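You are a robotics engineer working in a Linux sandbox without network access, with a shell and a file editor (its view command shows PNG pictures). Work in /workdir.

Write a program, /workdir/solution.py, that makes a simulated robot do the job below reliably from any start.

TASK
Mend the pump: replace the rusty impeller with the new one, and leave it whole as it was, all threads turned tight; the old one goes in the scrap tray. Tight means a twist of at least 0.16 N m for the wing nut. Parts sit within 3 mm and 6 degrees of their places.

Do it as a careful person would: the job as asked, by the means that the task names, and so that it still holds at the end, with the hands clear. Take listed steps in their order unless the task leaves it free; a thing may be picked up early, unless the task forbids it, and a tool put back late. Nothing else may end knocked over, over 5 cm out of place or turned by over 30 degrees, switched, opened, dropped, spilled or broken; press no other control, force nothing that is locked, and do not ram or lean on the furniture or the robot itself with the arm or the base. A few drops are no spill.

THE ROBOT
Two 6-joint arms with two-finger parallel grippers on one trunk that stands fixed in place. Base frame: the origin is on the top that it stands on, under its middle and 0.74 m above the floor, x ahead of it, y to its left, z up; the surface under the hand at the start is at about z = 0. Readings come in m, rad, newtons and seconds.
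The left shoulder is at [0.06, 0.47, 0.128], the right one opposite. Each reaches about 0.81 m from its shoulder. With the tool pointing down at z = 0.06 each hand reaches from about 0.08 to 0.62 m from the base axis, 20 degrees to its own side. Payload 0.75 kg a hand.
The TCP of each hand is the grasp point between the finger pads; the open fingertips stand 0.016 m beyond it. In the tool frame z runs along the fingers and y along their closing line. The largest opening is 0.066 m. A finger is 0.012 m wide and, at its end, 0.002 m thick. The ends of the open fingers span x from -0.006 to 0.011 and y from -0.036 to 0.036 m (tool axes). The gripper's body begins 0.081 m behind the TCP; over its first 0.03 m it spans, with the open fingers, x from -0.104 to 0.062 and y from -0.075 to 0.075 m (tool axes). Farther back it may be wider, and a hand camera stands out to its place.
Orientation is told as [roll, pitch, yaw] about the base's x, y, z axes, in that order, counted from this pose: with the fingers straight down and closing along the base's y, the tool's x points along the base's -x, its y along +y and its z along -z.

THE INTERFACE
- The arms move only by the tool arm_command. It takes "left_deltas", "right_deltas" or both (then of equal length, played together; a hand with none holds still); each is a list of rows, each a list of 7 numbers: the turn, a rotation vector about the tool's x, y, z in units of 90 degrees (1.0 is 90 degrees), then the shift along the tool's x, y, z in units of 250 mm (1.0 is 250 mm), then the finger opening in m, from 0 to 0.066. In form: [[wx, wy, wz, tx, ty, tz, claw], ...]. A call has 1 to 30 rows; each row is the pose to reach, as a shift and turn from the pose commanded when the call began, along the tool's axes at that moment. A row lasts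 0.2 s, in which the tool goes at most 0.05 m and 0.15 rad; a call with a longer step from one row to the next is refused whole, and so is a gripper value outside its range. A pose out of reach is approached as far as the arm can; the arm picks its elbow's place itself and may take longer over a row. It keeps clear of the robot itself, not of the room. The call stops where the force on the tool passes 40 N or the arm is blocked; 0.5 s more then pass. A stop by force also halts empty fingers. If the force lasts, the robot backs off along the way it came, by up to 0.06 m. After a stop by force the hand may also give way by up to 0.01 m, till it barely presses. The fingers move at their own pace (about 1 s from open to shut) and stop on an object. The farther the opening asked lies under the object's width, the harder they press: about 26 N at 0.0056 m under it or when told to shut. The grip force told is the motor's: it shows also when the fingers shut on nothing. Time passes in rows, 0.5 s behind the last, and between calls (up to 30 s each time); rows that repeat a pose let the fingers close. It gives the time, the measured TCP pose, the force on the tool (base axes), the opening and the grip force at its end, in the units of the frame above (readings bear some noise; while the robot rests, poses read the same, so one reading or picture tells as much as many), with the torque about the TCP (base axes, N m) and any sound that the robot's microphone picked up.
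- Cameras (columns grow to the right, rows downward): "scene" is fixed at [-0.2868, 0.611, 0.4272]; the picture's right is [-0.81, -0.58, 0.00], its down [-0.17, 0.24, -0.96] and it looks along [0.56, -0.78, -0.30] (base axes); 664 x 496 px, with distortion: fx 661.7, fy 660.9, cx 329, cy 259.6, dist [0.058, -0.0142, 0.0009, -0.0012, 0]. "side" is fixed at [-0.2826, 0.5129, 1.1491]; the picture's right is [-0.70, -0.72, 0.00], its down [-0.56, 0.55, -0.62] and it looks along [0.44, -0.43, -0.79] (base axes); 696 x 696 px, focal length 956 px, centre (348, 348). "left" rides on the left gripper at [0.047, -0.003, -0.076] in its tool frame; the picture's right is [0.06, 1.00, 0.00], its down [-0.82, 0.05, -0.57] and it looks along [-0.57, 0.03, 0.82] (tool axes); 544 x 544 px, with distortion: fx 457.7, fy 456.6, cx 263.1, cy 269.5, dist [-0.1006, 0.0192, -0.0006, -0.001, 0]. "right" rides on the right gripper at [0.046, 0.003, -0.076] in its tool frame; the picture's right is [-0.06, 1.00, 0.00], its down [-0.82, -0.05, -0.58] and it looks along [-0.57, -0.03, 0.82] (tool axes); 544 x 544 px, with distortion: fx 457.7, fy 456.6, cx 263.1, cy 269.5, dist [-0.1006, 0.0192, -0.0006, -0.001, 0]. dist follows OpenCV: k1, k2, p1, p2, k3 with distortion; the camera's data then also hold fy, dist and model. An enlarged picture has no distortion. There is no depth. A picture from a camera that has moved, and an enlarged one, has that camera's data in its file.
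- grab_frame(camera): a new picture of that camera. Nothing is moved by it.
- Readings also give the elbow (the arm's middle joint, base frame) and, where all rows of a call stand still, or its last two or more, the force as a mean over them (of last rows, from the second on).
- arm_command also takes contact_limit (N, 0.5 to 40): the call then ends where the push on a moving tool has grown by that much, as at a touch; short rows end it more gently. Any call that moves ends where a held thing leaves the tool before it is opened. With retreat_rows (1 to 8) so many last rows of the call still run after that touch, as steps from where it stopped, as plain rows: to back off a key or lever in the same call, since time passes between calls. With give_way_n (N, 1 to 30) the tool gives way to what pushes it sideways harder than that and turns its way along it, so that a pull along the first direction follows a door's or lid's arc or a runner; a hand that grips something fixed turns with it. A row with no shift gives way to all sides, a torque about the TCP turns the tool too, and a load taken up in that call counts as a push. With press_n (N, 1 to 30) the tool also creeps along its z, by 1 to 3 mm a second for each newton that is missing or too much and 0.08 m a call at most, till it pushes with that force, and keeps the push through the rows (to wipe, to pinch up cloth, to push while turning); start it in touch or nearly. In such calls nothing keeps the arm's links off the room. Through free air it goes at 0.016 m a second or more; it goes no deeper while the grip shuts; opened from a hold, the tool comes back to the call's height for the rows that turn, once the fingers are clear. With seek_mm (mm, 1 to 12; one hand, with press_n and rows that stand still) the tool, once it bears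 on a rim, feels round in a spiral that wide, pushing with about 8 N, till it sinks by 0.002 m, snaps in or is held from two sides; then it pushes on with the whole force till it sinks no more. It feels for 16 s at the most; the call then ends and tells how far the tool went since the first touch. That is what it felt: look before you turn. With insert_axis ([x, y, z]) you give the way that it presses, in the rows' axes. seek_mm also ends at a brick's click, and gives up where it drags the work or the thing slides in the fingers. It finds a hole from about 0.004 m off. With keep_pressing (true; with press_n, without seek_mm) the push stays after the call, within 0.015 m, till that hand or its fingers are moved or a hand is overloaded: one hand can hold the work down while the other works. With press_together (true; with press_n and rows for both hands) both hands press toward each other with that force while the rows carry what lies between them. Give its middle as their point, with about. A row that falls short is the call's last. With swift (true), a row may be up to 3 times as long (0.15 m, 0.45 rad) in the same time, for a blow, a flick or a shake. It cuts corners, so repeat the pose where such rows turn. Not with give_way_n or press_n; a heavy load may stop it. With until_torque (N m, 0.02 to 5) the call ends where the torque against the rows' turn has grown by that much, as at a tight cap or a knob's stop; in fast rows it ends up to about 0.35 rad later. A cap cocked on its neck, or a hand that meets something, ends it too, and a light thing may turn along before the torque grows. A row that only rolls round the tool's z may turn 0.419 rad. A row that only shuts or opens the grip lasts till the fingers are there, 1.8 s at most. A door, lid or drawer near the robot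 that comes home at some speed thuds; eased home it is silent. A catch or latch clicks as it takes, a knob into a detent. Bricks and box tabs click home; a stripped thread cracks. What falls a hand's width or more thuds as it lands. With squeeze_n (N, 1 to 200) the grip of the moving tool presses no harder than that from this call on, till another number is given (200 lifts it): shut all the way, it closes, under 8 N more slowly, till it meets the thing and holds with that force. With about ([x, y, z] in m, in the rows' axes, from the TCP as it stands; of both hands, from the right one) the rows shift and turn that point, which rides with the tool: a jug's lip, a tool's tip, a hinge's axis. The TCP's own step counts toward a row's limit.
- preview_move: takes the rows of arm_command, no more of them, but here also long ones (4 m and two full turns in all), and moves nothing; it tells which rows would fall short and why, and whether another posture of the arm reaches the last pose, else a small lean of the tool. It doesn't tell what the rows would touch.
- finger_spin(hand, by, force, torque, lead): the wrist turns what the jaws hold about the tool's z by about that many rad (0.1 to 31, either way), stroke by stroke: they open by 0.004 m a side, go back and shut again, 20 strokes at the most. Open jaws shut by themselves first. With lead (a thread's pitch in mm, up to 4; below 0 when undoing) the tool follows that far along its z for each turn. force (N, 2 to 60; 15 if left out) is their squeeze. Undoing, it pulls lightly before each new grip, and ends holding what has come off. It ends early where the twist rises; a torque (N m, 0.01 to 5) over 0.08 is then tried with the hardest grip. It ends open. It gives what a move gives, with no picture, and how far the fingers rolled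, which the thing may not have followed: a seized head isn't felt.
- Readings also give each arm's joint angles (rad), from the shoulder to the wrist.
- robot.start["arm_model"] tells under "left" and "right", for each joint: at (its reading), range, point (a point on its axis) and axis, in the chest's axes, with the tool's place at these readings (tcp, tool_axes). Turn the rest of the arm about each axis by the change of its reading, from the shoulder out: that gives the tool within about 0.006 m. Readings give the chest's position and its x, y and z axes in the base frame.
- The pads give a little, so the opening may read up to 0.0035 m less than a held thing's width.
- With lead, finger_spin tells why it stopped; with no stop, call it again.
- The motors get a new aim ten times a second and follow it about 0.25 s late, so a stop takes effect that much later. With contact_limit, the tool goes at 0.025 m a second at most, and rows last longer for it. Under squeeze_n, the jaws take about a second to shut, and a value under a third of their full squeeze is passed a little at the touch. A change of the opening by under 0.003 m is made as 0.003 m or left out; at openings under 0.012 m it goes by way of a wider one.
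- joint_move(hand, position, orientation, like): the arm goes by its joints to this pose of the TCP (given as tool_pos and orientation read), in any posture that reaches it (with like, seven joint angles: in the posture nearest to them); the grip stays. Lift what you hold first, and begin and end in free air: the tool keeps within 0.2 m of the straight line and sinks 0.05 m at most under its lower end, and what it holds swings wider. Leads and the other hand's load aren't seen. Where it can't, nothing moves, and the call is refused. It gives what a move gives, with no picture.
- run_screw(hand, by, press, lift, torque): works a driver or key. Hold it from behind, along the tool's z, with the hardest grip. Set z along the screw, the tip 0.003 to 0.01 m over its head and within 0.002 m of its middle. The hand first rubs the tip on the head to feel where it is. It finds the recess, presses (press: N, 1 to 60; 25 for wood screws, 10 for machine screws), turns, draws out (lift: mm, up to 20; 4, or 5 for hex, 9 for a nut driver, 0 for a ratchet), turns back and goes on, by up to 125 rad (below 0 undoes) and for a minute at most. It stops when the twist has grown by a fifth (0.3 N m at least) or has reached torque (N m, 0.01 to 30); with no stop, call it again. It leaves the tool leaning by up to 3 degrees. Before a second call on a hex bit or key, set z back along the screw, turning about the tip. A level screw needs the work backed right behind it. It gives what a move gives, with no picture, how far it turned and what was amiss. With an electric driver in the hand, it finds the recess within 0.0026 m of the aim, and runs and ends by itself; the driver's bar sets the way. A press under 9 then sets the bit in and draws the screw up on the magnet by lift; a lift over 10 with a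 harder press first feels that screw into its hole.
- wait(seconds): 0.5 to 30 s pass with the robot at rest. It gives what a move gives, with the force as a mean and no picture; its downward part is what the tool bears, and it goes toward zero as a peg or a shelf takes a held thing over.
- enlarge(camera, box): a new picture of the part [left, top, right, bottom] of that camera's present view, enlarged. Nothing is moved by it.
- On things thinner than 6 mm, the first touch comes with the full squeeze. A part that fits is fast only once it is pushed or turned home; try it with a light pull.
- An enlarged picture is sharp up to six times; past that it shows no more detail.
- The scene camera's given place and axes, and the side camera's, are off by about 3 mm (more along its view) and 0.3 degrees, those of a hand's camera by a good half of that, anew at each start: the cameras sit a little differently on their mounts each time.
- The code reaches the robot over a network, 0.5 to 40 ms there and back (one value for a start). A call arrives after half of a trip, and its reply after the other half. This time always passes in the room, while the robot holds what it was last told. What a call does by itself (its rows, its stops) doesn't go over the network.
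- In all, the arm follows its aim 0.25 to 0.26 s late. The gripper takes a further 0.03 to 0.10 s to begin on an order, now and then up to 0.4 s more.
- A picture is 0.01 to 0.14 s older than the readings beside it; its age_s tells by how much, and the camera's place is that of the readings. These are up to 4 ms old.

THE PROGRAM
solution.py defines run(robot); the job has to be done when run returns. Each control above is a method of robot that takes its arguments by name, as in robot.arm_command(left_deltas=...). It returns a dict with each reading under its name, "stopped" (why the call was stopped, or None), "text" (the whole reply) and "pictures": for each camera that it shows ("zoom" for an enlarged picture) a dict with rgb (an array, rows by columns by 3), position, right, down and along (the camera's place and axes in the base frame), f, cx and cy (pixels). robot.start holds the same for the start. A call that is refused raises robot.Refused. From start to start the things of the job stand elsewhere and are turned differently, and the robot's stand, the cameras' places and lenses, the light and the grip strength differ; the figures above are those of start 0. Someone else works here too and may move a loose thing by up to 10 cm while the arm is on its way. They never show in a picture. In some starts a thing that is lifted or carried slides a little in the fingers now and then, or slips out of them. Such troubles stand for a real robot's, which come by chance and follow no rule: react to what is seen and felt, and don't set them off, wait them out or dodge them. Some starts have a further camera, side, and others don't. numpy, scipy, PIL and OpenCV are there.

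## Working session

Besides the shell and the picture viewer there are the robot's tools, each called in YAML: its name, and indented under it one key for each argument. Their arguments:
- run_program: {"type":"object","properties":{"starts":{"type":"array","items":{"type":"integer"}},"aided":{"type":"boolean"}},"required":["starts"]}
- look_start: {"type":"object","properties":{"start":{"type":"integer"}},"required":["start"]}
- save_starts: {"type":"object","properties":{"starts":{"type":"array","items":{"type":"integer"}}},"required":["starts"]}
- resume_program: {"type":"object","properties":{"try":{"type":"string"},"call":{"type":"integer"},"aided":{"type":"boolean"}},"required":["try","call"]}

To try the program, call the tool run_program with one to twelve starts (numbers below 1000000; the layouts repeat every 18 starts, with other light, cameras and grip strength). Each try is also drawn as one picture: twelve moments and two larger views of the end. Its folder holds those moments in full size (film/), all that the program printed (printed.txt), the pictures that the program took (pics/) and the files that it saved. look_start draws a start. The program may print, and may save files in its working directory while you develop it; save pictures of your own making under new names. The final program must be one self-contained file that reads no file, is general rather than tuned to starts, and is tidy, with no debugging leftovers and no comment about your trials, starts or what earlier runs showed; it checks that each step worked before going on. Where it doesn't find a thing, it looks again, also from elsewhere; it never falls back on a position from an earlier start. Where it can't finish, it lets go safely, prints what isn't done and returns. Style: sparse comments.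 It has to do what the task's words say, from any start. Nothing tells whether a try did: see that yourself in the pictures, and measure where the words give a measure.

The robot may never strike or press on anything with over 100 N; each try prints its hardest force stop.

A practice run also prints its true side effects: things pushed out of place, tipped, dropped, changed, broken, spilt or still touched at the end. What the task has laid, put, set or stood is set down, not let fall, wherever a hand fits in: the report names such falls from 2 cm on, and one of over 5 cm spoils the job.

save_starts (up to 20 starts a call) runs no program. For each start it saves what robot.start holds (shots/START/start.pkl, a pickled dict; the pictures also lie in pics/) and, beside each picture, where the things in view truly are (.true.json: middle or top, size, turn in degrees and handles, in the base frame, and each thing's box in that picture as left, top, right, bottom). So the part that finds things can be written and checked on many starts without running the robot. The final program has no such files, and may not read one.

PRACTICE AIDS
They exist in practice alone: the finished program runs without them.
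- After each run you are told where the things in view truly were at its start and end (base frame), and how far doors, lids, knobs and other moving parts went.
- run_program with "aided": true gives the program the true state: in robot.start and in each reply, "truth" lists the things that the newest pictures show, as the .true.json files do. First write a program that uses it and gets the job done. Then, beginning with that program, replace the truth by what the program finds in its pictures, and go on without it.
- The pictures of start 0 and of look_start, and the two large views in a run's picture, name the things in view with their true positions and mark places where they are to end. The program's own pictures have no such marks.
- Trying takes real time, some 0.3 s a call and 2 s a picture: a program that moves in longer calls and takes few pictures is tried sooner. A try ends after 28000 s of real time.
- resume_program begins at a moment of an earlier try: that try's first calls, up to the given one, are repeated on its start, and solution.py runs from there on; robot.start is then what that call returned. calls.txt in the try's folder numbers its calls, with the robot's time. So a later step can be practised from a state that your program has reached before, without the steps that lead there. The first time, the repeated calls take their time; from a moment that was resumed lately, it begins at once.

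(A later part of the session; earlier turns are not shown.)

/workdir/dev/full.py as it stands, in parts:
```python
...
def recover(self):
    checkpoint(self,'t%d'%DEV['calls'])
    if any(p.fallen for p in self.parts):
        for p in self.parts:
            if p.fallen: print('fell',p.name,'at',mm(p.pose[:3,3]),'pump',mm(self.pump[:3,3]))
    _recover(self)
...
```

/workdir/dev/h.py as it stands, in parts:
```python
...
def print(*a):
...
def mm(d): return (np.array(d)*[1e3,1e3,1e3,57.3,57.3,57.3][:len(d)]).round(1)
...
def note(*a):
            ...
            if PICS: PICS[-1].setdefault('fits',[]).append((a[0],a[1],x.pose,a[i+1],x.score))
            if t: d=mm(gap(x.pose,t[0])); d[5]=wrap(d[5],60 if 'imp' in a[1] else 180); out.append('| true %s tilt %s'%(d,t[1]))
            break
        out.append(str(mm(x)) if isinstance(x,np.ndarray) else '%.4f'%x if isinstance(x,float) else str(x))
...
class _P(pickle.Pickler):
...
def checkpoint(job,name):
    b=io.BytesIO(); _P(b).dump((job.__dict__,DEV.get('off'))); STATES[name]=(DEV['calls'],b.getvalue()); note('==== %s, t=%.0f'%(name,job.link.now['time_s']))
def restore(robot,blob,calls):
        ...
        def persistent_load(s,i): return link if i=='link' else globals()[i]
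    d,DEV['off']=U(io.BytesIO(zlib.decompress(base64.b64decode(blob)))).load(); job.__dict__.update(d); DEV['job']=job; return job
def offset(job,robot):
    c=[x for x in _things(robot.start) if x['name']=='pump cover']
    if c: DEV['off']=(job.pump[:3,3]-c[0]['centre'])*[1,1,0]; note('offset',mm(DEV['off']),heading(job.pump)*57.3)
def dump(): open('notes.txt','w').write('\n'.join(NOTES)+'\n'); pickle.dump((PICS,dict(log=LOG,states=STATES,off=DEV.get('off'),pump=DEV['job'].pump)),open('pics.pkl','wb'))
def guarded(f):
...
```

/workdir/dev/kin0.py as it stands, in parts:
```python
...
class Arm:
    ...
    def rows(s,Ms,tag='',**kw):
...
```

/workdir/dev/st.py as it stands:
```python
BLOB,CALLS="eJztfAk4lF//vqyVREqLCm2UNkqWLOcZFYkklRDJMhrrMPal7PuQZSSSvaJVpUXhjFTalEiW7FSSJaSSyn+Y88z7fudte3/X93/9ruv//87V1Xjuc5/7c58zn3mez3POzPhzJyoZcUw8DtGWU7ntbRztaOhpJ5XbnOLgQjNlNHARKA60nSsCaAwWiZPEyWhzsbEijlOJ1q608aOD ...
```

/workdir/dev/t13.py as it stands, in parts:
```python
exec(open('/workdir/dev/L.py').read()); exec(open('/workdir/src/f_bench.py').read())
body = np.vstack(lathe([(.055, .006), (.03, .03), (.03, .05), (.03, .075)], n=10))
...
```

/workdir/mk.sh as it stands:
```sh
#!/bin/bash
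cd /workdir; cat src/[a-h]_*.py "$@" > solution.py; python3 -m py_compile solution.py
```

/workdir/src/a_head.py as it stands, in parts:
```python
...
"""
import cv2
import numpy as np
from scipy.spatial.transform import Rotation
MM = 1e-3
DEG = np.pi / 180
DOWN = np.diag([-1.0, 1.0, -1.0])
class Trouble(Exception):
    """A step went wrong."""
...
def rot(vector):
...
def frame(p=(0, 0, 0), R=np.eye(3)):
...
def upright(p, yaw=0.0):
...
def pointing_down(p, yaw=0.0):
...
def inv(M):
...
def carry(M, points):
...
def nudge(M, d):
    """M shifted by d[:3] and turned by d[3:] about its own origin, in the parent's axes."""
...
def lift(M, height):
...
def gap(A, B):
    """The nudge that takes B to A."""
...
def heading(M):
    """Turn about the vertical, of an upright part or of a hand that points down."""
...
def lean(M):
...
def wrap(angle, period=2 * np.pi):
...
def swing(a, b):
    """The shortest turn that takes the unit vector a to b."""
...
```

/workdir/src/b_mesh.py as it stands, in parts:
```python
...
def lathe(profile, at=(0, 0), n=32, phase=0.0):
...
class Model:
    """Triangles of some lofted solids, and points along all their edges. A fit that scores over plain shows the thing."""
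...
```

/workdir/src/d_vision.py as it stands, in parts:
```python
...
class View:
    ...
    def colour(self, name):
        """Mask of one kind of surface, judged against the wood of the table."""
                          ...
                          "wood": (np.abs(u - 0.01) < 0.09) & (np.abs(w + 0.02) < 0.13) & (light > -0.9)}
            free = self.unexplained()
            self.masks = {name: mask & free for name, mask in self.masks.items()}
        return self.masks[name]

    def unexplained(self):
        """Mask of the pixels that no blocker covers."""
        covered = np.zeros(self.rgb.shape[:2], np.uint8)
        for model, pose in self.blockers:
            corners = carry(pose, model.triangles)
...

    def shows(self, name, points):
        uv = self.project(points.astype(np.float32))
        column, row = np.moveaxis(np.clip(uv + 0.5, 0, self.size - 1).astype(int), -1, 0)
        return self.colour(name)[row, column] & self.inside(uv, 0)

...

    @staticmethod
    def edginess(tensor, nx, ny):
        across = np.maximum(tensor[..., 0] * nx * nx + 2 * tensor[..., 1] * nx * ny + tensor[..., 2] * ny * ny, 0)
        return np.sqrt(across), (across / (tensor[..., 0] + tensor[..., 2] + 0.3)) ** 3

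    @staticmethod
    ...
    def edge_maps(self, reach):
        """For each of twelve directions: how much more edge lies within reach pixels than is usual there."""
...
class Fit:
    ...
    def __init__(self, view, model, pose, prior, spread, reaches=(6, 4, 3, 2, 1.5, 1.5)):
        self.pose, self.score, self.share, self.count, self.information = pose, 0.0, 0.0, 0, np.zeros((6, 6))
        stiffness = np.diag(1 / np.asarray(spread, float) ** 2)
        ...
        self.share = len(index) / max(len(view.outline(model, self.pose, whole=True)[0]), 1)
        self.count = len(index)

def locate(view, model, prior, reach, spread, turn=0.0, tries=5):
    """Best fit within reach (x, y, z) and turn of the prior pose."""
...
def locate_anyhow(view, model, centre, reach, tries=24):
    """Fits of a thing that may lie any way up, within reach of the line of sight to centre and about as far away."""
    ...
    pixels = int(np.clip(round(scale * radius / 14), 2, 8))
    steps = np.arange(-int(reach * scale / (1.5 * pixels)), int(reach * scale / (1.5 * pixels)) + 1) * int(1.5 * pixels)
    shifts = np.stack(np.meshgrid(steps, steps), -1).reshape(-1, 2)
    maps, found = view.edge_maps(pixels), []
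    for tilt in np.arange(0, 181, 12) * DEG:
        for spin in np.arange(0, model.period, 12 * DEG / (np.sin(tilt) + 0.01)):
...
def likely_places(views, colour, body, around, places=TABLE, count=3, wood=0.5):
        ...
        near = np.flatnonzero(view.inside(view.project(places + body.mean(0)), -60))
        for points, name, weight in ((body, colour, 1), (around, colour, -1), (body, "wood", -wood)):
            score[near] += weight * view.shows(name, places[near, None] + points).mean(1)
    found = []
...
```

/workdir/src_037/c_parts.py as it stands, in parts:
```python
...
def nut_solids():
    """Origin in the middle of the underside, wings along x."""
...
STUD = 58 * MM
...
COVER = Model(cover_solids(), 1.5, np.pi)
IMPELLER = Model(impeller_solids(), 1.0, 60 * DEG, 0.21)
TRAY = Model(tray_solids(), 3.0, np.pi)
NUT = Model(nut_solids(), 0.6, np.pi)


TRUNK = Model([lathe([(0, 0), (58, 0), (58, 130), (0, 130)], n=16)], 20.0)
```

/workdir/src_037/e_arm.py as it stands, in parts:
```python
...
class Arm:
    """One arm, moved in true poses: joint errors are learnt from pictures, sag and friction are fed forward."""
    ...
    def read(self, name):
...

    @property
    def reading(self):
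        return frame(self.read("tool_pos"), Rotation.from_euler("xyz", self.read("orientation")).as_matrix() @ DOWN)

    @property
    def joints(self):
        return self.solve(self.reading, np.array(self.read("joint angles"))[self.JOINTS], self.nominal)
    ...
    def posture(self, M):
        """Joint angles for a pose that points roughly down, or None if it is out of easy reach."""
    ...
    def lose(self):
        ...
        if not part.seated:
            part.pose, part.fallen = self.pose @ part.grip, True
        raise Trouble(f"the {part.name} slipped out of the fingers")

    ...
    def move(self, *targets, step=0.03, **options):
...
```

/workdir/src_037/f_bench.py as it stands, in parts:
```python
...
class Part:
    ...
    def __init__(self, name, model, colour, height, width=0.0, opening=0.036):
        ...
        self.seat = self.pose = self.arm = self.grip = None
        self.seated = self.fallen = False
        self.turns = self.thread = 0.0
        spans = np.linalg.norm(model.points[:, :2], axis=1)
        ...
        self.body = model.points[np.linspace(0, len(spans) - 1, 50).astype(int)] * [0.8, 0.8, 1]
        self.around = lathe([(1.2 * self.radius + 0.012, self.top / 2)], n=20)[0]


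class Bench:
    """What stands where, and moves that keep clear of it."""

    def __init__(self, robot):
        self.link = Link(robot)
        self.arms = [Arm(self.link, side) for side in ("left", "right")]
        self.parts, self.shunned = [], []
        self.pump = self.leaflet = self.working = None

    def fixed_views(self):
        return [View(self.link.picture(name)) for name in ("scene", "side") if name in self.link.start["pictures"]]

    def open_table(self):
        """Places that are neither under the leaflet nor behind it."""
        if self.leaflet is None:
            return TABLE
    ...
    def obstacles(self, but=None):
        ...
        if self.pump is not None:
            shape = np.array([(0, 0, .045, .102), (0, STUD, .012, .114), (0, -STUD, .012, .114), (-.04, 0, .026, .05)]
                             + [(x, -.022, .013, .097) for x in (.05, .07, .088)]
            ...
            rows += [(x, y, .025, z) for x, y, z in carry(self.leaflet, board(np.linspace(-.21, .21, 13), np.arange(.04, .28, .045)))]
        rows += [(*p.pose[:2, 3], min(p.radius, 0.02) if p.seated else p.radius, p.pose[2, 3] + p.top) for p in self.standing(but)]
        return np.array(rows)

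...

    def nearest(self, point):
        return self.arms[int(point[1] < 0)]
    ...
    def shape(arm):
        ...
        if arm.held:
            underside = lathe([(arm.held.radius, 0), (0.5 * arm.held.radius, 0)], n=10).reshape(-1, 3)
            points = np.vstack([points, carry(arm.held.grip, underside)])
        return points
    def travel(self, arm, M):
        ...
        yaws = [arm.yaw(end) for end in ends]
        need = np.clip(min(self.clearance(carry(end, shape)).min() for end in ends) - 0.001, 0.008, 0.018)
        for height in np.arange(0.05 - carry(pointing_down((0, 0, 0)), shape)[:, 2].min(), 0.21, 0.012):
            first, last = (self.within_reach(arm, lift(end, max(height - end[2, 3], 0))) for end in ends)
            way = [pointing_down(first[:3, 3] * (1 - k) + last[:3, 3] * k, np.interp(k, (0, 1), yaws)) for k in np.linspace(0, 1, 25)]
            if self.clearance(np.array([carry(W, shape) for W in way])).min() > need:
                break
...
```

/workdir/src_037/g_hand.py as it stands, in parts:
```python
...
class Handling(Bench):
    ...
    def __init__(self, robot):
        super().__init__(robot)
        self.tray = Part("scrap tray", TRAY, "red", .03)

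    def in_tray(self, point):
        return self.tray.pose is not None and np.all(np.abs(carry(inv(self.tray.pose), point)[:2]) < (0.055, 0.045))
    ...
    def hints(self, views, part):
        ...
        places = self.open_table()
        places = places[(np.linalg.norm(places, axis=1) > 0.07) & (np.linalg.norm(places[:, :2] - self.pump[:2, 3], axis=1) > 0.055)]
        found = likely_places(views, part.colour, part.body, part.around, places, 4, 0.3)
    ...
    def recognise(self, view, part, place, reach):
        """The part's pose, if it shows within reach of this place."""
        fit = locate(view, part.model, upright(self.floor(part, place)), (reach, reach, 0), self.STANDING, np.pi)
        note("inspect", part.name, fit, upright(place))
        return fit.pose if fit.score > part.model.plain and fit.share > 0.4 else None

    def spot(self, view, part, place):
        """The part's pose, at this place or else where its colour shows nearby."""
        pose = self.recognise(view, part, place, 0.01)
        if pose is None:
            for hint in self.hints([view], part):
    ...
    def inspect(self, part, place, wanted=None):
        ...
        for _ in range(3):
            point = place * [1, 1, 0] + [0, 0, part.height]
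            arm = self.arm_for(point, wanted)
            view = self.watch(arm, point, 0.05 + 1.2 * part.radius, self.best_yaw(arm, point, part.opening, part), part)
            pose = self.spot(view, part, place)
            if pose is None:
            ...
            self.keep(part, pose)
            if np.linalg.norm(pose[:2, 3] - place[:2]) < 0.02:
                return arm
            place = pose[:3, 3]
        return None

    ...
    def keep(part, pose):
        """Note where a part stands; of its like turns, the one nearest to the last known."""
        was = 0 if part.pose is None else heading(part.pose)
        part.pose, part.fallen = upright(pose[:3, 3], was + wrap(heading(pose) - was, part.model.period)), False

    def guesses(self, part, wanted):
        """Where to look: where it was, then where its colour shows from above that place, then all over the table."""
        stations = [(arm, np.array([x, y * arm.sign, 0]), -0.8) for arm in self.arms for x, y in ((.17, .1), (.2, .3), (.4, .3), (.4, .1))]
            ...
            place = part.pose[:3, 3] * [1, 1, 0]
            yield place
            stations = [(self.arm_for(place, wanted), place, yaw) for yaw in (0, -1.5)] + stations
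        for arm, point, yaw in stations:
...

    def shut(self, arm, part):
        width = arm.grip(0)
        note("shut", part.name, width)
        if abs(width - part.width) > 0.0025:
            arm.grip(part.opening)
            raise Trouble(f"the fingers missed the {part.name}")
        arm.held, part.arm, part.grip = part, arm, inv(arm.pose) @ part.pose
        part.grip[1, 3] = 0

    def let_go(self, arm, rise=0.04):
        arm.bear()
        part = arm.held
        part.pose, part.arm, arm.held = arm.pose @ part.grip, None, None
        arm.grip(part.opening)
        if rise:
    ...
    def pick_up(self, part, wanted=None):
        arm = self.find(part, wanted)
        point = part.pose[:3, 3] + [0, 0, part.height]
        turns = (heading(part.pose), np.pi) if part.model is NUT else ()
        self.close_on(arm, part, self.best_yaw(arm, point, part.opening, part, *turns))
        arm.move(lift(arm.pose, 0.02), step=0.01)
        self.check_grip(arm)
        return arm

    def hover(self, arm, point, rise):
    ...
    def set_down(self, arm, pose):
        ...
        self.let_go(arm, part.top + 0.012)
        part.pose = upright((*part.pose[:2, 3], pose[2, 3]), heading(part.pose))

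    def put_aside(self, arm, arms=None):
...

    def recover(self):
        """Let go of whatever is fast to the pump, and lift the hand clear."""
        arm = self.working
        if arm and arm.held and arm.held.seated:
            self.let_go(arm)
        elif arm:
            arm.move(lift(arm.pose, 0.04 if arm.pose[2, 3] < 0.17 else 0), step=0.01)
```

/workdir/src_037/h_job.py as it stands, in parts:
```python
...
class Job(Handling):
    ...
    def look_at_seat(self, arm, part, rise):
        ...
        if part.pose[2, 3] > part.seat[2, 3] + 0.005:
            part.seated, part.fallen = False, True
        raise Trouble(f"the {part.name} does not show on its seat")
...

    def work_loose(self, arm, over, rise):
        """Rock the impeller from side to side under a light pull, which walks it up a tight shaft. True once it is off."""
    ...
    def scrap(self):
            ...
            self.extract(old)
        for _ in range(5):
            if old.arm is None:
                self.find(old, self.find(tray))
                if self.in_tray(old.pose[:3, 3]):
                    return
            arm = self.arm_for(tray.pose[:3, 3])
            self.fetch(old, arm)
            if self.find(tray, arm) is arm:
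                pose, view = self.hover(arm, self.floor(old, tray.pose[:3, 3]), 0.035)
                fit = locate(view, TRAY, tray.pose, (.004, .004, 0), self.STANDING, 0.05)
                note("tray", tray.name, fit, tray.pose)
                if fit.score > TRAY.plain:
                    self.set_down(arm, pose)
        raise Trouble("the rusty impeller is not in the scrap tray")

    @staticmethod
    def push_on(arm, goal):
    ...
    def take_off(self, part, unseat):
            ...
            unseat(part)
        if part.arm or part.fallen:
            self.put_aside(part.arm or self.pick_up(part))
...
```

View /workdir/v/a.png

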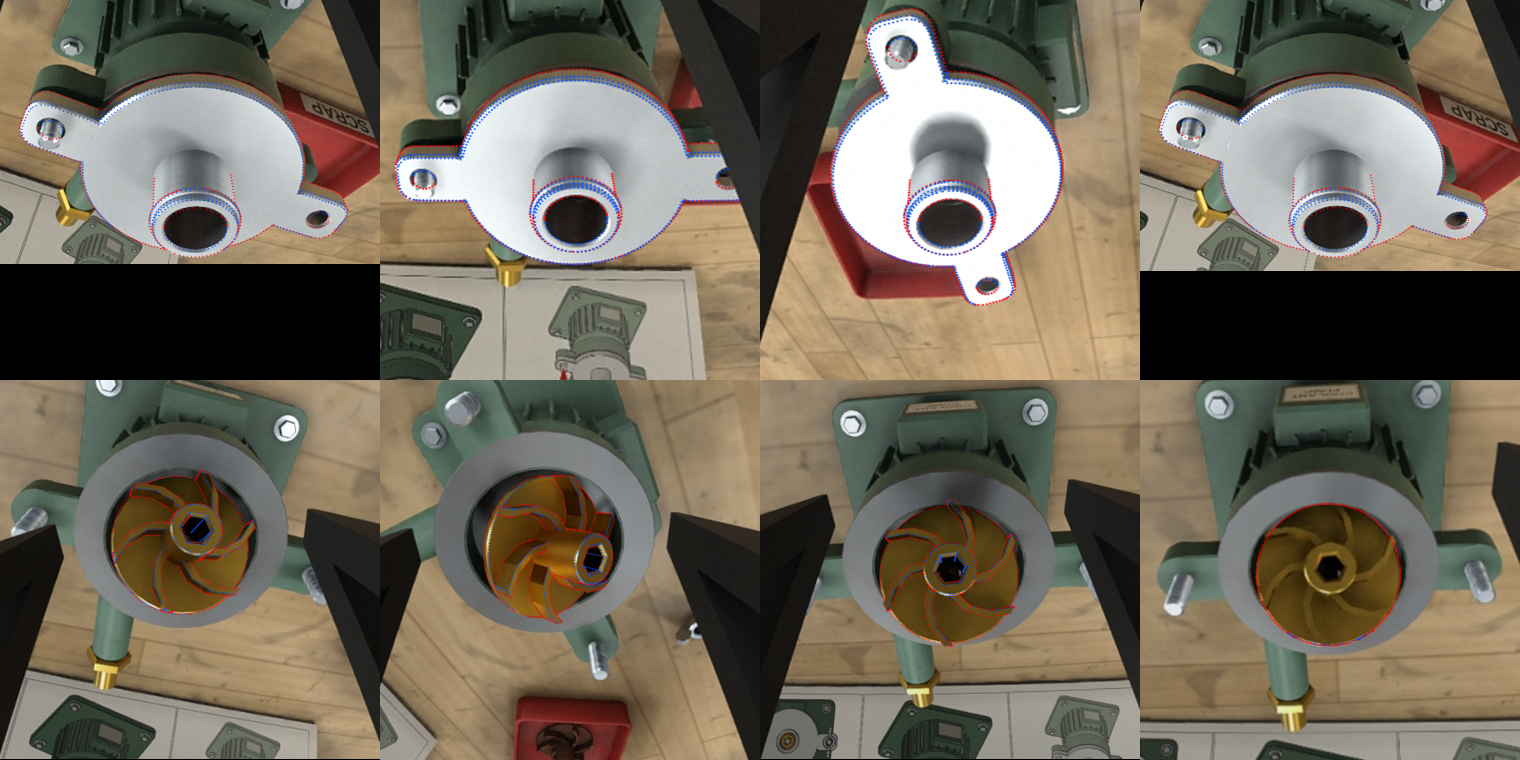

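```bash
cd /workdir && python3 - <<'EOF'
def edit(p,*pairs):
    s=open(p).read()
    for a,b in pairs:
        assert s.count(a)==1,(p,a,s.count(a))
        s=s.replace(a,b)
    open(p,'w').write(s)
edit('src/d_vision.py',
('''            free = self.unexplained()
            self.masks = {name: mask & free for name, mask in self.masks.items()}
        return self.masks[name]

    def unexplained(self):
        """Mask of the pixels that no blocker covers."""
        covered = np.zeros(self.rgb.shape[:2], np.uint8)
        for model, pose in self.blockers:''','''        return self.masks[name]

    def beside(self, things):
        """Mask of the pixels that none of these things covers."""
        covered = np.zeros(self.rgb.shape[:2], np.uint8)
        for model, pose in things:'''),
('''    def shows(self, name, points):''','''    def shows(self, mask, points):'''),
('return self.colour(name)[row, column]','return mask[row, column]'),
('''        for points, name, weight in ((body, colour, 1), (around, colour, -1), (body, "wood", -wood)):
            score[near] += weight * view.shows(name, places''','''        free = view.beside(view.blockers)
        for points, name, weight in ((body, colour, 1), (around, colour, -1), (body, "wood", -wood)):
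            score[near] += weight * view.shows(view.colour(name) & free, places'''),
('''    maps, found = view.edge_maps(pixels), []
''','''    maps, found = view.edge_maps(pixels) * view.beside([b for b in view.blockers if b[0] is model]), []
'''),
('self.pose, self.score, self.share, self.count, self.information = pose, 0.0, 0.0, 0, np.zeros((6, 6))','self.pose, self.information = pose, np.zeros((6, 6))\n        self.score = self.share = self.evidence = 0.0'),
('self.count = len(index)','self.evidence = (self.score - 0.1) * len(index)'),
('''    steps = np.arange(-int(reach * scale / (1.5 * pixels)), int(reach * scale / (1.5 * pixels)) + 1) * int(1.5 * pixels)
''','''    steps = np.arange(-reach * scale, reach * scale, 1.5 * pixels).astype(int)
'''))
edit('src/f_bench.py',
('''        self.around = lathe([(1.2 * self.radius + 0.012, self.top / 2)], n=20)[0]
''','''        self.around = lathe([(1.2 * self.radius + 0.012, self.top / 2)], n=20)[0]

    @property
    def askew(self):
        """Whether it lies otherwise than upright on the table."""
        return lean(self.pose) > 4 * DEG or self.pose[2, 3] > 0.012

    def bounds(self):
        """Upright cylinders round the part: x, y, radius, top."""
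        if self.model is TRAY:
            rim = carry(self.pose, TRAY.points[TRAY.points[:, 2] > 0.026][::5])
            return [(*self.pose[:2, 3], 0.045, 0.004)] + [(x, y, 0.005, z) for x, y, z in rim]
        points = carry(self.pose, self.model.vertices)
        middle = carry(self.pose, self.model.middle)[:2]
        radius = np.linalg.norm(points[:, :2] - middle, axis=1).max()
        plate = [(*middle, 0.045, 0.102)] * (self.seated and self.model is COVER)
        return [(*middle, min(radius, 0.02) if self.seated else radius, points[:, 2].max())] + plate
'''),
('(0, 0, .045, .102), (0, STUD','(0, 0, .045, .094), (0, STUD'),
('''        rows += [(*p.pose[:2, 3], min(p.radius, 0.02) if p.seated else p.radius, p.pose[2, 3] + p.top) for p in self.standing(but)]
        return np.array(rows)''','''        if any(p.fallen for p in self.parts):
            rows.append((*self.pump[:2, 3], .06, .135))
        return np.array(rows + [row for p in self.standing(but) for row in p.bounds()])'''),
('''            underside = lathe([(arm.held.radius, 0), (0.5 * arm.held.radius, 0)], n=10).reshape(-1, 3)
            points = np.vstack([points, carry(arm.held.grip, underside)])''','''            part = arm.held
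            rings = lathe([(part.radius, 0), (0.5 * part.radius, 0), (0.3 * part.radius, part.top)], n=10)
            points = np.vstack([points, carry(part.grip, rings.reshape(-1, 3))])'''),
('''        need = np.clip(''','''        tilts = [gap(end, pointing_down(end[:3, 3], yaw)) for end, yaw in zip(ends, yaws)]
        need = np.clip('''),
('''        for height in np.arange(0.05 - carry(pointing_down((0, 0, 0)), shape)[:, 2].min(), 0.21, 0.012):''',
 '''        for height in np.arange(0.05 - min((shape @ end[2, :3]).min() for end in ends), 0.21, 0.012):'''),
('''            way = [pointing_down(first[:3, 3] * (1 - k) + last[:3, 3] * k, np.interp(k, (0, 1), yaws)) for k in np.linspace(0, 1, 25)]
''','''            way = [nudge(pointing_down(first[:3, 3] * (1 - k) + last[:3, 3] * k, np.interp(k, (0, 1), yaws)),
                         tilts[0] * (1 - k) + tilts[1] * k) for k in np.linspace(0, 1, 25)]
'''))
edit('src/g_hand.py',
('''self.pump[:2, 3], axis=1) > 0.055)]''','''self.pump[:2, 3], axis=1) > 0.048)]'''),
('''        fit = locate(view, part.model, upright(self.floor(part, place)), (reach, reach, 0), self.STANDING, np.pi)
        note("inspect", part.name, fit, upright(place))
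        return fit.pose if fit.score > part.model.plain and fit.share > 0.4 else None

    def spot(self, view, part, place):
        """The part's pose, at this place or else where its colour shows nearby."""
        pose = self.recognise(view, part, place, 0.01)
''','''        best = None
        if place[2] < 0.05:
            fit = locate(view, part.model, upright(self.floor(part, place)), (reach, reach, 0), self.STANDING, np.pi)
            note("inspect", part.name, fit, upright(place))
            best = fit if fit.score > part.model.plain and fit.share > 0.4 else None
        if part.dropped:
            fits = locate_anyhow(view, part.model, place + [0, 0, 0.5 * part.top], reach + 0.3 * part.radius)
            fit = max((f for f in fits if self.credible(view, part, f)), key=lambda f: f.evidence, default=None)
            note("anyhow", part.name, *((fit, upright(place)) if fit else ()))
            if fit and (best is None or fit.evidence > 1.2 * best.evidence):
                best = fit
        return best and best.pose

    def credible(self, view, part, fit):
        """Whether a fit is plain to see, has the part's colour, and rests on something."""
        points = carry(fit.pose, part.model.points[::10])
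        return (fit.score > part.model.plain and fit.share > 0.5 and points[:, 2].min() > -0.004
                and min(points[:, 2].min(), self.clearance(points, part).min()) < 0.006
                and view.shows(view.colour(part.colour), carry(fit.pose, part.body)).mean() > 0.25)

    def spot(self, view, part, place):
        """The part's pose, at this place or else where its colour shows nearby."""
        pose = self.recognise(view, part, place, 0.06 if place[2] > 0.05 and part.fallen else 0.01)
'''),
('''            point = place * [1, 1, 0] + [0, 0, part.height]
            arm = self.arm_for(point, wanted)
            view = self.watch(arm, point, 0.05 + 1.2 * part.radius, self.best_yaw(arm, point, part.opening, part), part)
''','''            point = place + [0, 0, part.height]
            arm = self.arm_for(point, wanted)
            yaw = next(self.sides) * arm.sign if part.fallen else self.best_yaw(arm, point, part.opening, part)
            view = self.watch(arm, point, min(place[2] + 0.05 + 1.2 * part.radius, 0.21), yaw, part)
'''),
('''            if np.linalg.norm(pose[:2, 3] - place[:2]) < 0.02:
                return arm
            place = pose[:3, 3]
''','''            if np.linalg.norm(part.foot[:2] - place[:2]) < 0.02:
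                return arm
            place = part.foot
'''),
('''        """Note where a part stands; of its like turns, the one nearest to the last known."""
        was = 0 if part.pose is None else heading(part.pose)
        part.pose, part.fallen = upright(pose[:3, 3], was + wrap(heading(pose) - was, part.model.period)), False
''','''        """Note where a part lies; if it stands upright, in the like turn that is nearest to the last known."""
        was = 0 if part.pose is None else heading(part.pose)
        part.pose, part.fallen = pose, False
        if not part.askew:
            part.pose = upright(pose[:3, 3], was + wrap(heading(pose) - was, part.model.period))
'''),
('''        """Where to look: where it was, then where its colour shows from above that place, then all over the table."""''',
 '''        """Where to look: where it was, on the pump, where its colour shows from above, and so all over the table."""'''),
('''            yield place
''','''            away = np.linalg.norm(place[:2] - self.pump[:2, 3])
            if not part.fallen or away > 0.06:
                yield place if part.fallen else part.foot
            if part.fallen and away < 0.16:
                yield self.pump[:3, 3]
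'''),
('''        self.tray = Part("scrap tray", TRAY, "red", .03)
''','''        self.tray = Part("scrap tray", TRAY, "red", .03)
        self.sides = itertools.cycle((-0.3, -1.3, 0.5))
'''),
('''    def shut(self, arm, part):
        width = arm.grip(0)
        note("shut", part.name, width)
        if abs(width - part.width) > 0.0025:
            arm.grip(part.opening)
            raise Trouble(f"the fingers missed the {part.name}")
        arm.held, part.arm, part.grip = part, arm, inv(arm.pose) @ part.pose
        part.grip[1, 3] = 0
''','''    def shut(self, arm, part, across=None):
        opening, width = arm.opening, arm.grip(0)
        note("shut", part.name, width)
        if abs(width - (across or part.width)) > (0.005 if across else 0.0025):
            arm.grip(opening)
            raise Trouble(f"the fingers missed the {part.name}")
        arm.held, part.arm, part.grip = part, arm, inv(arm.pose) @ part.pose
        if not across:
            part.grip[1, 3] = 0
'''),
('''        arm = self.find(part, wanted)
        point = part.pose[:3, 3] + [0, 0, part.height]
        turns = (heading(part.pose), np.pi) if part.model is NUT else ()
        self.close_on(arm, part, self.best_yaw(arm, point, part.opening, part, *turns))
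        arm.move(lift(arm.pose, 0.02), step=0.01)
        self.check_grip(arm)
        return arm
''','''        for _ in range(5):
            arm = self.find(part, wanted)
            point = part.pose[:3, 3] + [0, 0, part.height]
            turns = (heading(part.pose), np.pi) if part.model is NUT else ()
            yaw = self.best_yaw(arm, point, part.opening, part, *turns)
            room = self.clearance(carry(pointing_down(point, yaw), hand_points(part.opening)), part).min()
            note("room", room)
            if part.askew or room < 0 and part.dropped:
                self.set_right(part)
            else:
                self.close_on(arm, part, yaw)
                arm.move(lift(arm.pose, 0.02), step=0.01)
                self.check_grip(arm)
                return arm
        raise Trouble(f"the {part.name} does not stay upright")
'''),
('''        part.pose = upright((*part.pose[:2, 3], pose[2, 3]), heading(part.pose))
''','''        part.pose, part.dropped = upright((*part.pose[:2, 3], pose[2, 3]), heading(part.pose)), False
'''),
('''    def recover(self):
        """Let go of whatever is fast to the pump, and lift the hand clear."""
        arm = self.working
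        if arm and arm.held and arm.held.seated:
            self.let_go(arm)
        elif arm:
            arm.move(lift(arm.pose, 0.04 if arm.pose[2, 3] < 0.17 else 0), step=0.01)
''','''    def recover(self):
        """Let go of whatever is fast to the pump or held askew, and lift the hand clear."""
        arm = self.working
        if arm and arm.held and arm.held.seated:
            self.let_go(arm)
        elif arm:
            arm.move(lift(arm.pose, 0.04 if arm.pose[2, 3] < 0.17 else 0), step=0.01)
            if arm.held and arm.held.awry:
                self.stand_up(arm)

    # ------------------------------------------------------------ parts that have tumbled

    @staticmethod
    def pinches(part):
        """Ways to grip a part where it lies, with the hand not too far from upright: tool pose in the part's axes, width."""
        for point, angle, width in PINCHES[part.model]:
            for turn, pitch, depth in itertools.product((0, 180), range(-180, 180, 10), (8, 12)):
                R = rot([0, 0, (angle + turn) * DEG]) @ DOWN @ rot([0, pitch * DEG, 0])
                hold = frame(np.multiply(point, MM), R) @ frame((-3.5 * MM, 0, -depth * MM))
                if (part.pose @ hold)[2, 2] < -0.6:
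                    x, y, z = carry(inv(hold), part.model.points).T / MM
                    between = (z < 18) & (np.abs(x - 0.08 * (z + 28)) < 7 + 0.27 * (16 - z))
                    if between.any() and np.abs(y[between]).max() < width / 2 + 1.5 and z.min() > -45:
                        yield hold, width * MM

    @staticmethod
    def uprights(part, grip):
        """Which way may be up, in the tool's axes, when the part is set down from this grip; and how it then leans."""
        ups = lathe([(np.sin(a), -np.cos(a)) for a in np.arange(0, 56, 4) * DEG], n=36).reshape(-1, 3)
        spare = (hand_points(0.066)[8:] @ ups.T).min(0) - (carry(grip, part.model.vertices[::3]) @ ups.T).min(0)
        tips = (hand_points(0.05)[:8] @ ups.T).min(0) - (carry(grip, part.model.vertices[::3]) @ ups.T).min(0)
        ups = ups[(spare > 0.008) & (tips > 0)]
        leans = np.arccos(np.clip(ups @ grip[:3, 2], -1, 1))
        return ups[np.argsort(leans)], np.sort(leans)

    def plan_pinch(self, part):
        """The arm, grip and width that leave the hand most room and let it stand the part up best."""
        plans = []
        for hold, width in self.pinches(part):
            goal = part.pose @ hold
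            points = carry(goal, hand_points(min(width + 0.014, 0.066)))
            leans = self.uprights(part, inv(hold))[1]
            if len(leans) and points[:8, 2].min() > -0.001 and points[8:, 2].min() > 0.008:
                cramped = np.exp(-np.minimum(self.clearance(points, part), 0.02) / 0.004).sum()
                cost = 4 * max(leans[0] - 0.3, 0) + lean(goal @ frame(R=DOWN)) + 0.3 * cramped + 3 * self.tried(part, goal)
                plans += [(cost + self.stretch(arm, goal) + 0.2 * abs(arm.yaw(goal) - arm.middle), arm, hold, width) for arm in self.arms]
        for cost, arm, hold, width in sorted(plans, key=lambda plan: plan[0]):
            if all(arm.posture(lift(part.pose @ hold @ frame((0, 0, -back)), rise)) is not None for back, rise in ((0, 0), (.04, .02))):
                note("plan", cost, arm.side, width, (part.pose @ hold)[:3, 2] * MM, self.uprights(part, inv(hold))[1][0] / DEG)
                return arm, hold, width
        raise Trouble(f"the {part.name} lies where no hand gets hold of it")

    @staticmethod
    def tried(part, goal):
        return sum(np.exp(-np.linalg.norm(gap(goal, M) / ([0.03] * 3 + [0.3] * 3))) for M in part.pinched)

    def set_right(self, part):
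        """Take a part that lies askew or hemmed in, with the hand tilted as needed, and stand it up in a free place."""
        arm, hold, width = self.plan_pinch(part)
        part.pinched.append(part.pose @ hold)
        self.travel(arm, part.pose @ hold @ frame((0, 0, -0.04)))
        arm.grip(min(width + 0.014, 0.066))
        arm.settle(part.pose @ hold @ frame((0, 0, -0.03)), 1.2 * MM, 3 * MM, tries=4)
        fit = locate(self.look(arm, part), part.model, part.pose, (.006, .006, .005), [.005] * 3 + [.06] * 3, 0.1)
        note("last look", part.name, fit, part.pose)
        if fit.score < 0.8 * part.model.plain:
            part.fallen = True
            raise Trouble(f"the {part.name} does not lie as it seemed to")
        goal = frame((fit.pose @ hold)[:3, 3], (part.pose @ hold)[:3, :3])
        arm.move(goal, step=0.008)
        arm.settle(goal, 0.8 * MM, 1 * MM, tries=6)
        if carry(goal, hand_points(width))[:, 2].min() < 0.004:
            arm.sink(goal)
            arm.bear(over=goal)
        part.pose, part.fallen = fit.pose, True
        self.shut(arm, part, width)
        part.fallen, part.awry = False, True
        arm.move(lift(arm.pose, 0.03), step=0.005)
        self.stand_up(arm)

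    def stand_up(self, arm):
        """Set the held part down as nearly upright as the hand's bulk allows; it settles the rest of the way itself."""
        part, spot = arm.held, self.free_spot(arm.held, [arm])
        goals = []
        for up, tilt in list(zip(*self.uprights(part, part.grip)))[:40]:
            for yaw in np.arange(-120, 121, 20) * DEG:
                M = upright((0, 0, 0), arm.middle + yaw) @ frame(R=swing(DOWN @ up, [0, 0, 1]) @ DOWN)
                points = carry(M @ part.grip, part.model.vertices)
                M[:3, 3] = spot - [*points.mean(0)[:2], points[:, 2].min()]
                cramped = np.exp(-self.clearance(carry(M, hand_points(0.066))) / 0.008).sum()
                goals.append((4 * tilt + cramped + 0.1 * abs(yaw), M))
        for _, goal in sorted(goals, key=lambda g: g[0]):
            if all(arm.posture(lift(goal, rise)) is not None for rise in (0, 0.08)):
                break
        self.travel(arm, lift(goal, 0.02))
        arm.move(lift(goal, 0.003), step=0.006)
        arm.sink(goal)
        note("stand up", part.name, gap(arm.pose, goal), lean(goal @ part.grip) / DEG)
        arm.bear(over=goal)
        part.pose, part.arm, arm.held = upright(spot), None, None
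        part.awry = False
        arm.grip(0.066)
        arm.move(arm.pose @ frame((0, 0, -0.045)), step=0.008)
        part.fallen = True
'''))
edit('src/f_bench.py',
('''        self.seated = self.fallen = False
''','''        self.seated = self.fallen = self.dropped = self.awry = False
        self.pinched = []
'''),
('''    def bounds(self):''','''    @property
    def foot(self):
        """The point under its middle, level with its lowest one."""
        return np.r_[carry(self.pose, self.model.middle)[:2], carry(self.pose, self.model.vertices)[:, 2].min()]

    def bounds(self):'''),
('''        middle = carry(self.pose, self.model.middle)[:2]
''','''        middle = self.foot[:2]
'''),
('''    def nearest(self, point):''','''    @staticmethod
    def stretch(arm, M):
        return np.linalg.norm(arm.points[0, :2] - M[:2, 3])

    def nearest(self, point):'''))
edit('src/e_arm.py',
('''            part.pose, part.fallen = self.pose @ part.grip, True
''','''            part.pose, part.fallen, part.dropped, part.awry = self.pose @ part.grip, True, True, False
'''))
edit('src/h_job.py',
('''    @staticmethod
    def stretch(arm, M):
        return np.linalg.norm(arm.points[0, :2] - M[:2, 3])

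''',''),
('part.seated, part.fallen = False, True','part.seated, part.fallen, part.dropped = False, True, True'),
('if self.in_tray(old.pose[:3, 3]):','if self.in_tray(old.foot) and not old.dropped:'),
('if part.arm or part.fallen:','if part.arm or part.dropped:'),
('''    def work_loose(''','''    def set_right(self, part):
        off = gap(part.pose, part.seat)
        if part.model is IMPELLER and np.linalg.norm(off[:2]) < 2.5 * MM and off[2] < 15 * MM and lean(part.pose) < 5 * DEG:
            part.seated, part.dropped = True, False
            raise Trouble(f"the {part.name} has slid onto the shaft")
        super().set_right(part)

    def work_loose('''))
edit('src/a_head.py',('import cv2\n','import itertools\n\nimport cv2\n'))
edit('src/c_parts.py',('''NUT = Model(nut_solids(), 0.6, np.pi)


TRUNK = Model([lathe([(0, 0), (58, 0), (58, 130), (0, 130)], n=16)], 20.0)
''','''NUT = Model(nut_solids(), 0.6, np.pi)
TRUNK = Model([lathe([(0, 0), (58, 0), (58, 130), (0, 130)], n=16)], 20.0)

# Where two fingers can pinch a part: the middle, the closing line's angle from y in degrees, the width.
PINCHES = {NUT: [((0, 0, 7), 0, 16.8)] + [((0, 0, 17), a, 38.5) for a in (70, 80, 90, 100, 110)],
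           IMPELLER: [((0, 0, z), a, width) for z, width in ((21, 18), (3, 55.6)) for a in range(0, 180, 15)],
           COVER: [((0, 0, 22), a, 31) for a in range(0, 180, 15)] + [((0, y, 6.5), 90, 22.4) for y in (57, -57)]}
'''))
EOF
cat > dev/drop.py <<'EOF'
import random
DR=dict(p=0.55,left=4,on=False,rng=None)
_travel=Bench.travel
def travel(self,arm,M):
    if DR['rng'] is None: DR['rng']=random.Random(int(1e7*abs(self.link.start['left_tool_pos'][0])+1e5*self.link.start['right_tool_pos'][0])+DR.get('seed',0))
    P=arm.held; c=self.pump[:2,3] if self.pump is not None else 0
    DR['on']=bool(P and not P.seated and not P.awry and DR['left'] and np.linalg.norm(arm.pose[:2,3]-M[:2,3])>0.06 and min(np.linalg.norm(X[:2,3]-c) for X in (arm.pose,M))<0.07 and self.working in(None,arm) and DR['rng'].random()<DR['p']*(0.6 if P.model is NUT else 1))
    try: _travel(self,arm,M)
    finally: DR['on']=False
Bench.travel=travel
_send=Arm.send
def send(self,poses,**o):
    if not DR['on']: return _send(self,poses,**o)
    DR['on']=False; DR['left']-=1; j=DEV['job']; P=self.held
    fine=[nudge(a,gap(b,a)*u) for a,b in zip([self.command]+poses,poses) for u in (.25,.5,.75,1)]
    d=np.array([np.linalg.norm(M[:2,3]-j.pump[:2,3]) for M in fine]); w=np.where(d<0.06+P.radius*.6,1,0.08)*np.where(d<0.01,0.3,1)
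    k=DR['rng'].choices(range(len(fine)),w)[0]
    _send(self,poses[:k//4]+[fine[k]]); print('[%d] DROP'%DEV['calls'],P.name,mm(self.pose[:3,3]-j.pump[:3,3]*[1,1,0]))
    self.opening=0.066; _send(self,[self.command]+poses[k//4+1:k//4+3]); self.opening=0; _send(self,[self.command])
    print('still held'); return _send(self,poses[k//4+2:],**o)
Arm.send=send
EOF
python3 - <<'EOF'
p='/workdir/dev/h.py'; s=open(p).read()
s=s.replace("""            if t: d=mm(gap(x.pose,t[0])); d[5]=wrap(d[5],60 if 'imp' in a[1] else 180); out.append('| true %s tilt %s'%(d,t[1]))
""","""            if t and (t[1]>4 or a[0]=='anyhow'):
                h=np.array([0,0,.0111 if 'nut' in a[1] else .017 if 'cover' in a[1] else .014]); out.append('| mid %s lean %.0f tilt %s z %.0f'%(mm(carry(x.pose,h)-t[0][:3,3]-h),lean(x.pose)/DEG,t[1],1e3*(t[0][2,3]+h[2])))
            elif t: d=mm(gap(x.pose,t[0])); d[5]=wrap(d[5],60 if 'imp' in a[1] else 180); out.append('| true %s tilt %s'%(d,t[1]))
""")
s=s.replace("job.__dict__.update(d); DEV['job']=job; return job","""job.__dict__.update(d); DEV['job']=job
    job.sides=itertools.cycle((-0.3,-1.3,0.5))
    for p in job.parts:
        for k,v in dict(dropped=p.fallen,awry=False,pinched=[]).items(): p.__dict__.setdefault(k,v)
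    return job""")
s=s.replace("_P(b).dump((job.__dict__,","_P(b).dump(({k:v for k,v in job.__dict__.items() if k!='sides'},")
s=s.replace("if p.fallen: print('fell'","if p.fallen: note('fell'")
open(p,'w').write(s)
EOF
cat > dev/e12.py <<'EOF'
@guarded
def run(robot):
    global LOUD; LOUD=True
    job=restore(robot,BLOB,CALLS); job.recover()
    job.attempt(*job.steps()[STEP],tries=3); checkpoint(job,'end')
EOF
python3 dev/state.py 036_start21 t266; echo 'STEP=5' >> dev/st.py; ./mk.sh dev/h.py dev/st.py dev/e12.py
```

```text
{'s0': 31, 's1': 33, 's2': 36, 's3': 152, 's4': 254, 't266': 266, 't337': 337, 't406': 406}
resume at 266
```

resume_program:
  try: "036_start21"
  call: 266
  aided: true

```text
start 21: the program ran to its end; ended at 425 s after 46 calls; force stops 0; side effects: none; picture: runs/038_start21/film.png
truly, at the start (base frame, m): new impeller middle [0.384, -0.203, 0.014], turned 8.0 degrees; pump cover middle [0.31, -0.003, 0.109], turned -90.0 degrees; wing nut middle [0.31, 0.055, 0.113], turned -90.0 degrees; wing nut middle [0.31, -0.061, 0.113], turned -90.0 degrees; rusty impeller middle [0.31, -0.003, 0.094], turned -90.0 degrees; scrap top [0.381, 0.133, 0.004], turned -93.0 degrees; scrap tray middle [0.381, 0.133, 0.014], turned -93.0 degrees; pump leaflet middle [0.605, -0.098, 0.133], turned -96.0 degrees
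truly, at the end (base frame, m): new impeller middle [0.384, -0.203, 0.014], turned 8.0 degrees; pump cover middle [0.17, -0.236, 0.017], turned -89.0 degrees; wing nut middle [0.157, 0.018, 0.011], turned -42.0 degrees; wing nut middle [0.279, -0.157, 0.011], turned -104.0 degrees; rusty impeller middle [0.31, -0.003, 0.094], turned -90.0 degrees; scrap top [0.381, 0.133, 0.004], turned -93.0 degrees; scrap tray middle [0.381, 0.133, 0.014], turned -93.0 degrees; pump leaflet middle [0.605, -0.098, 0.133], turned -96.0 degrees
[271] inspect cover score 0.06 share 0.89 [ 5.9 -6.1  0.1  0.   0.  86.8] | mid [ -46.5  -45.  -102.9] lean 0 tilt 13 z 120
[271] anyhow cover
[273] anyhow cover score 0.47 share 1.00 [  -2.2    0.1    3.3   16.7   10.8 -175.9] | mid [ 0.6  0.  -0.1] lean 13 tilt 13 z 120
[273] room 0.0083
[273] plan 0.7194 right 0.0310 [ 0.1 -0.  -1. ] 2.0000
[277] last look cover score 0.49 share 0.66 [-0.2 -0.4 -0.1 -0.1  0.  -0.1] | mid [ 0.5 -0.4 -0.2] lean 13 tilt 13 z 120
[279] shut cover 0.0291
[288] stand up cover [ 1.7  2.1  1.7  0.3 -0.3  0.2] 1.6116
[293] inspect cover score 0.45 share 1.00 [ 1.2  1.1  0.4 -0.1 -0.   0.2] | true [-0.6  1.6  0.4 -0.1 -0.   0.2] tilt 0
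[293] anyhow cover score 0.46 share 1.00 [ 1.2  1.   0.4 -0.3 -0.1  0.2] | mid [-0.6  1.6  0.4] lean 0 tilt 0 z 17
[293] room 0.0751
[296] last look cover score 0.44 share 0.79 [ 0.1 -0.   0.2 -0.  -0.   0.1] | true [-0.5  1.6  0.6 -0.  -0.   0.3] tilt 0
[303] shut cover 0.0291
[305] grip cover score 0.40 share 0.67 [-0.4 -0.3  0.3 -0.1 -0.   0. ] | true [-0.8  1.8  0.3 -0.1 -0.   0.3] tilt 0
[307] grip cover score 0.39 share 0.67 [ 0. -0.  0. -0.  0. -0.] | true [-0.6  1.8  0.7 -0.2  0.1  0.3] tilt 0
[309] set down cover [ 0.5  0.3  0.8 -0.2  0.1 -0.1]
[312] ==== end, t=425
```

```bash
cd /workdir && sed -i 's/tries=4)/tries=5)/' dev/full.py && ./mk.sh dev/h.py dev/drop.py dev/full.py
```

```text
(no output)
```

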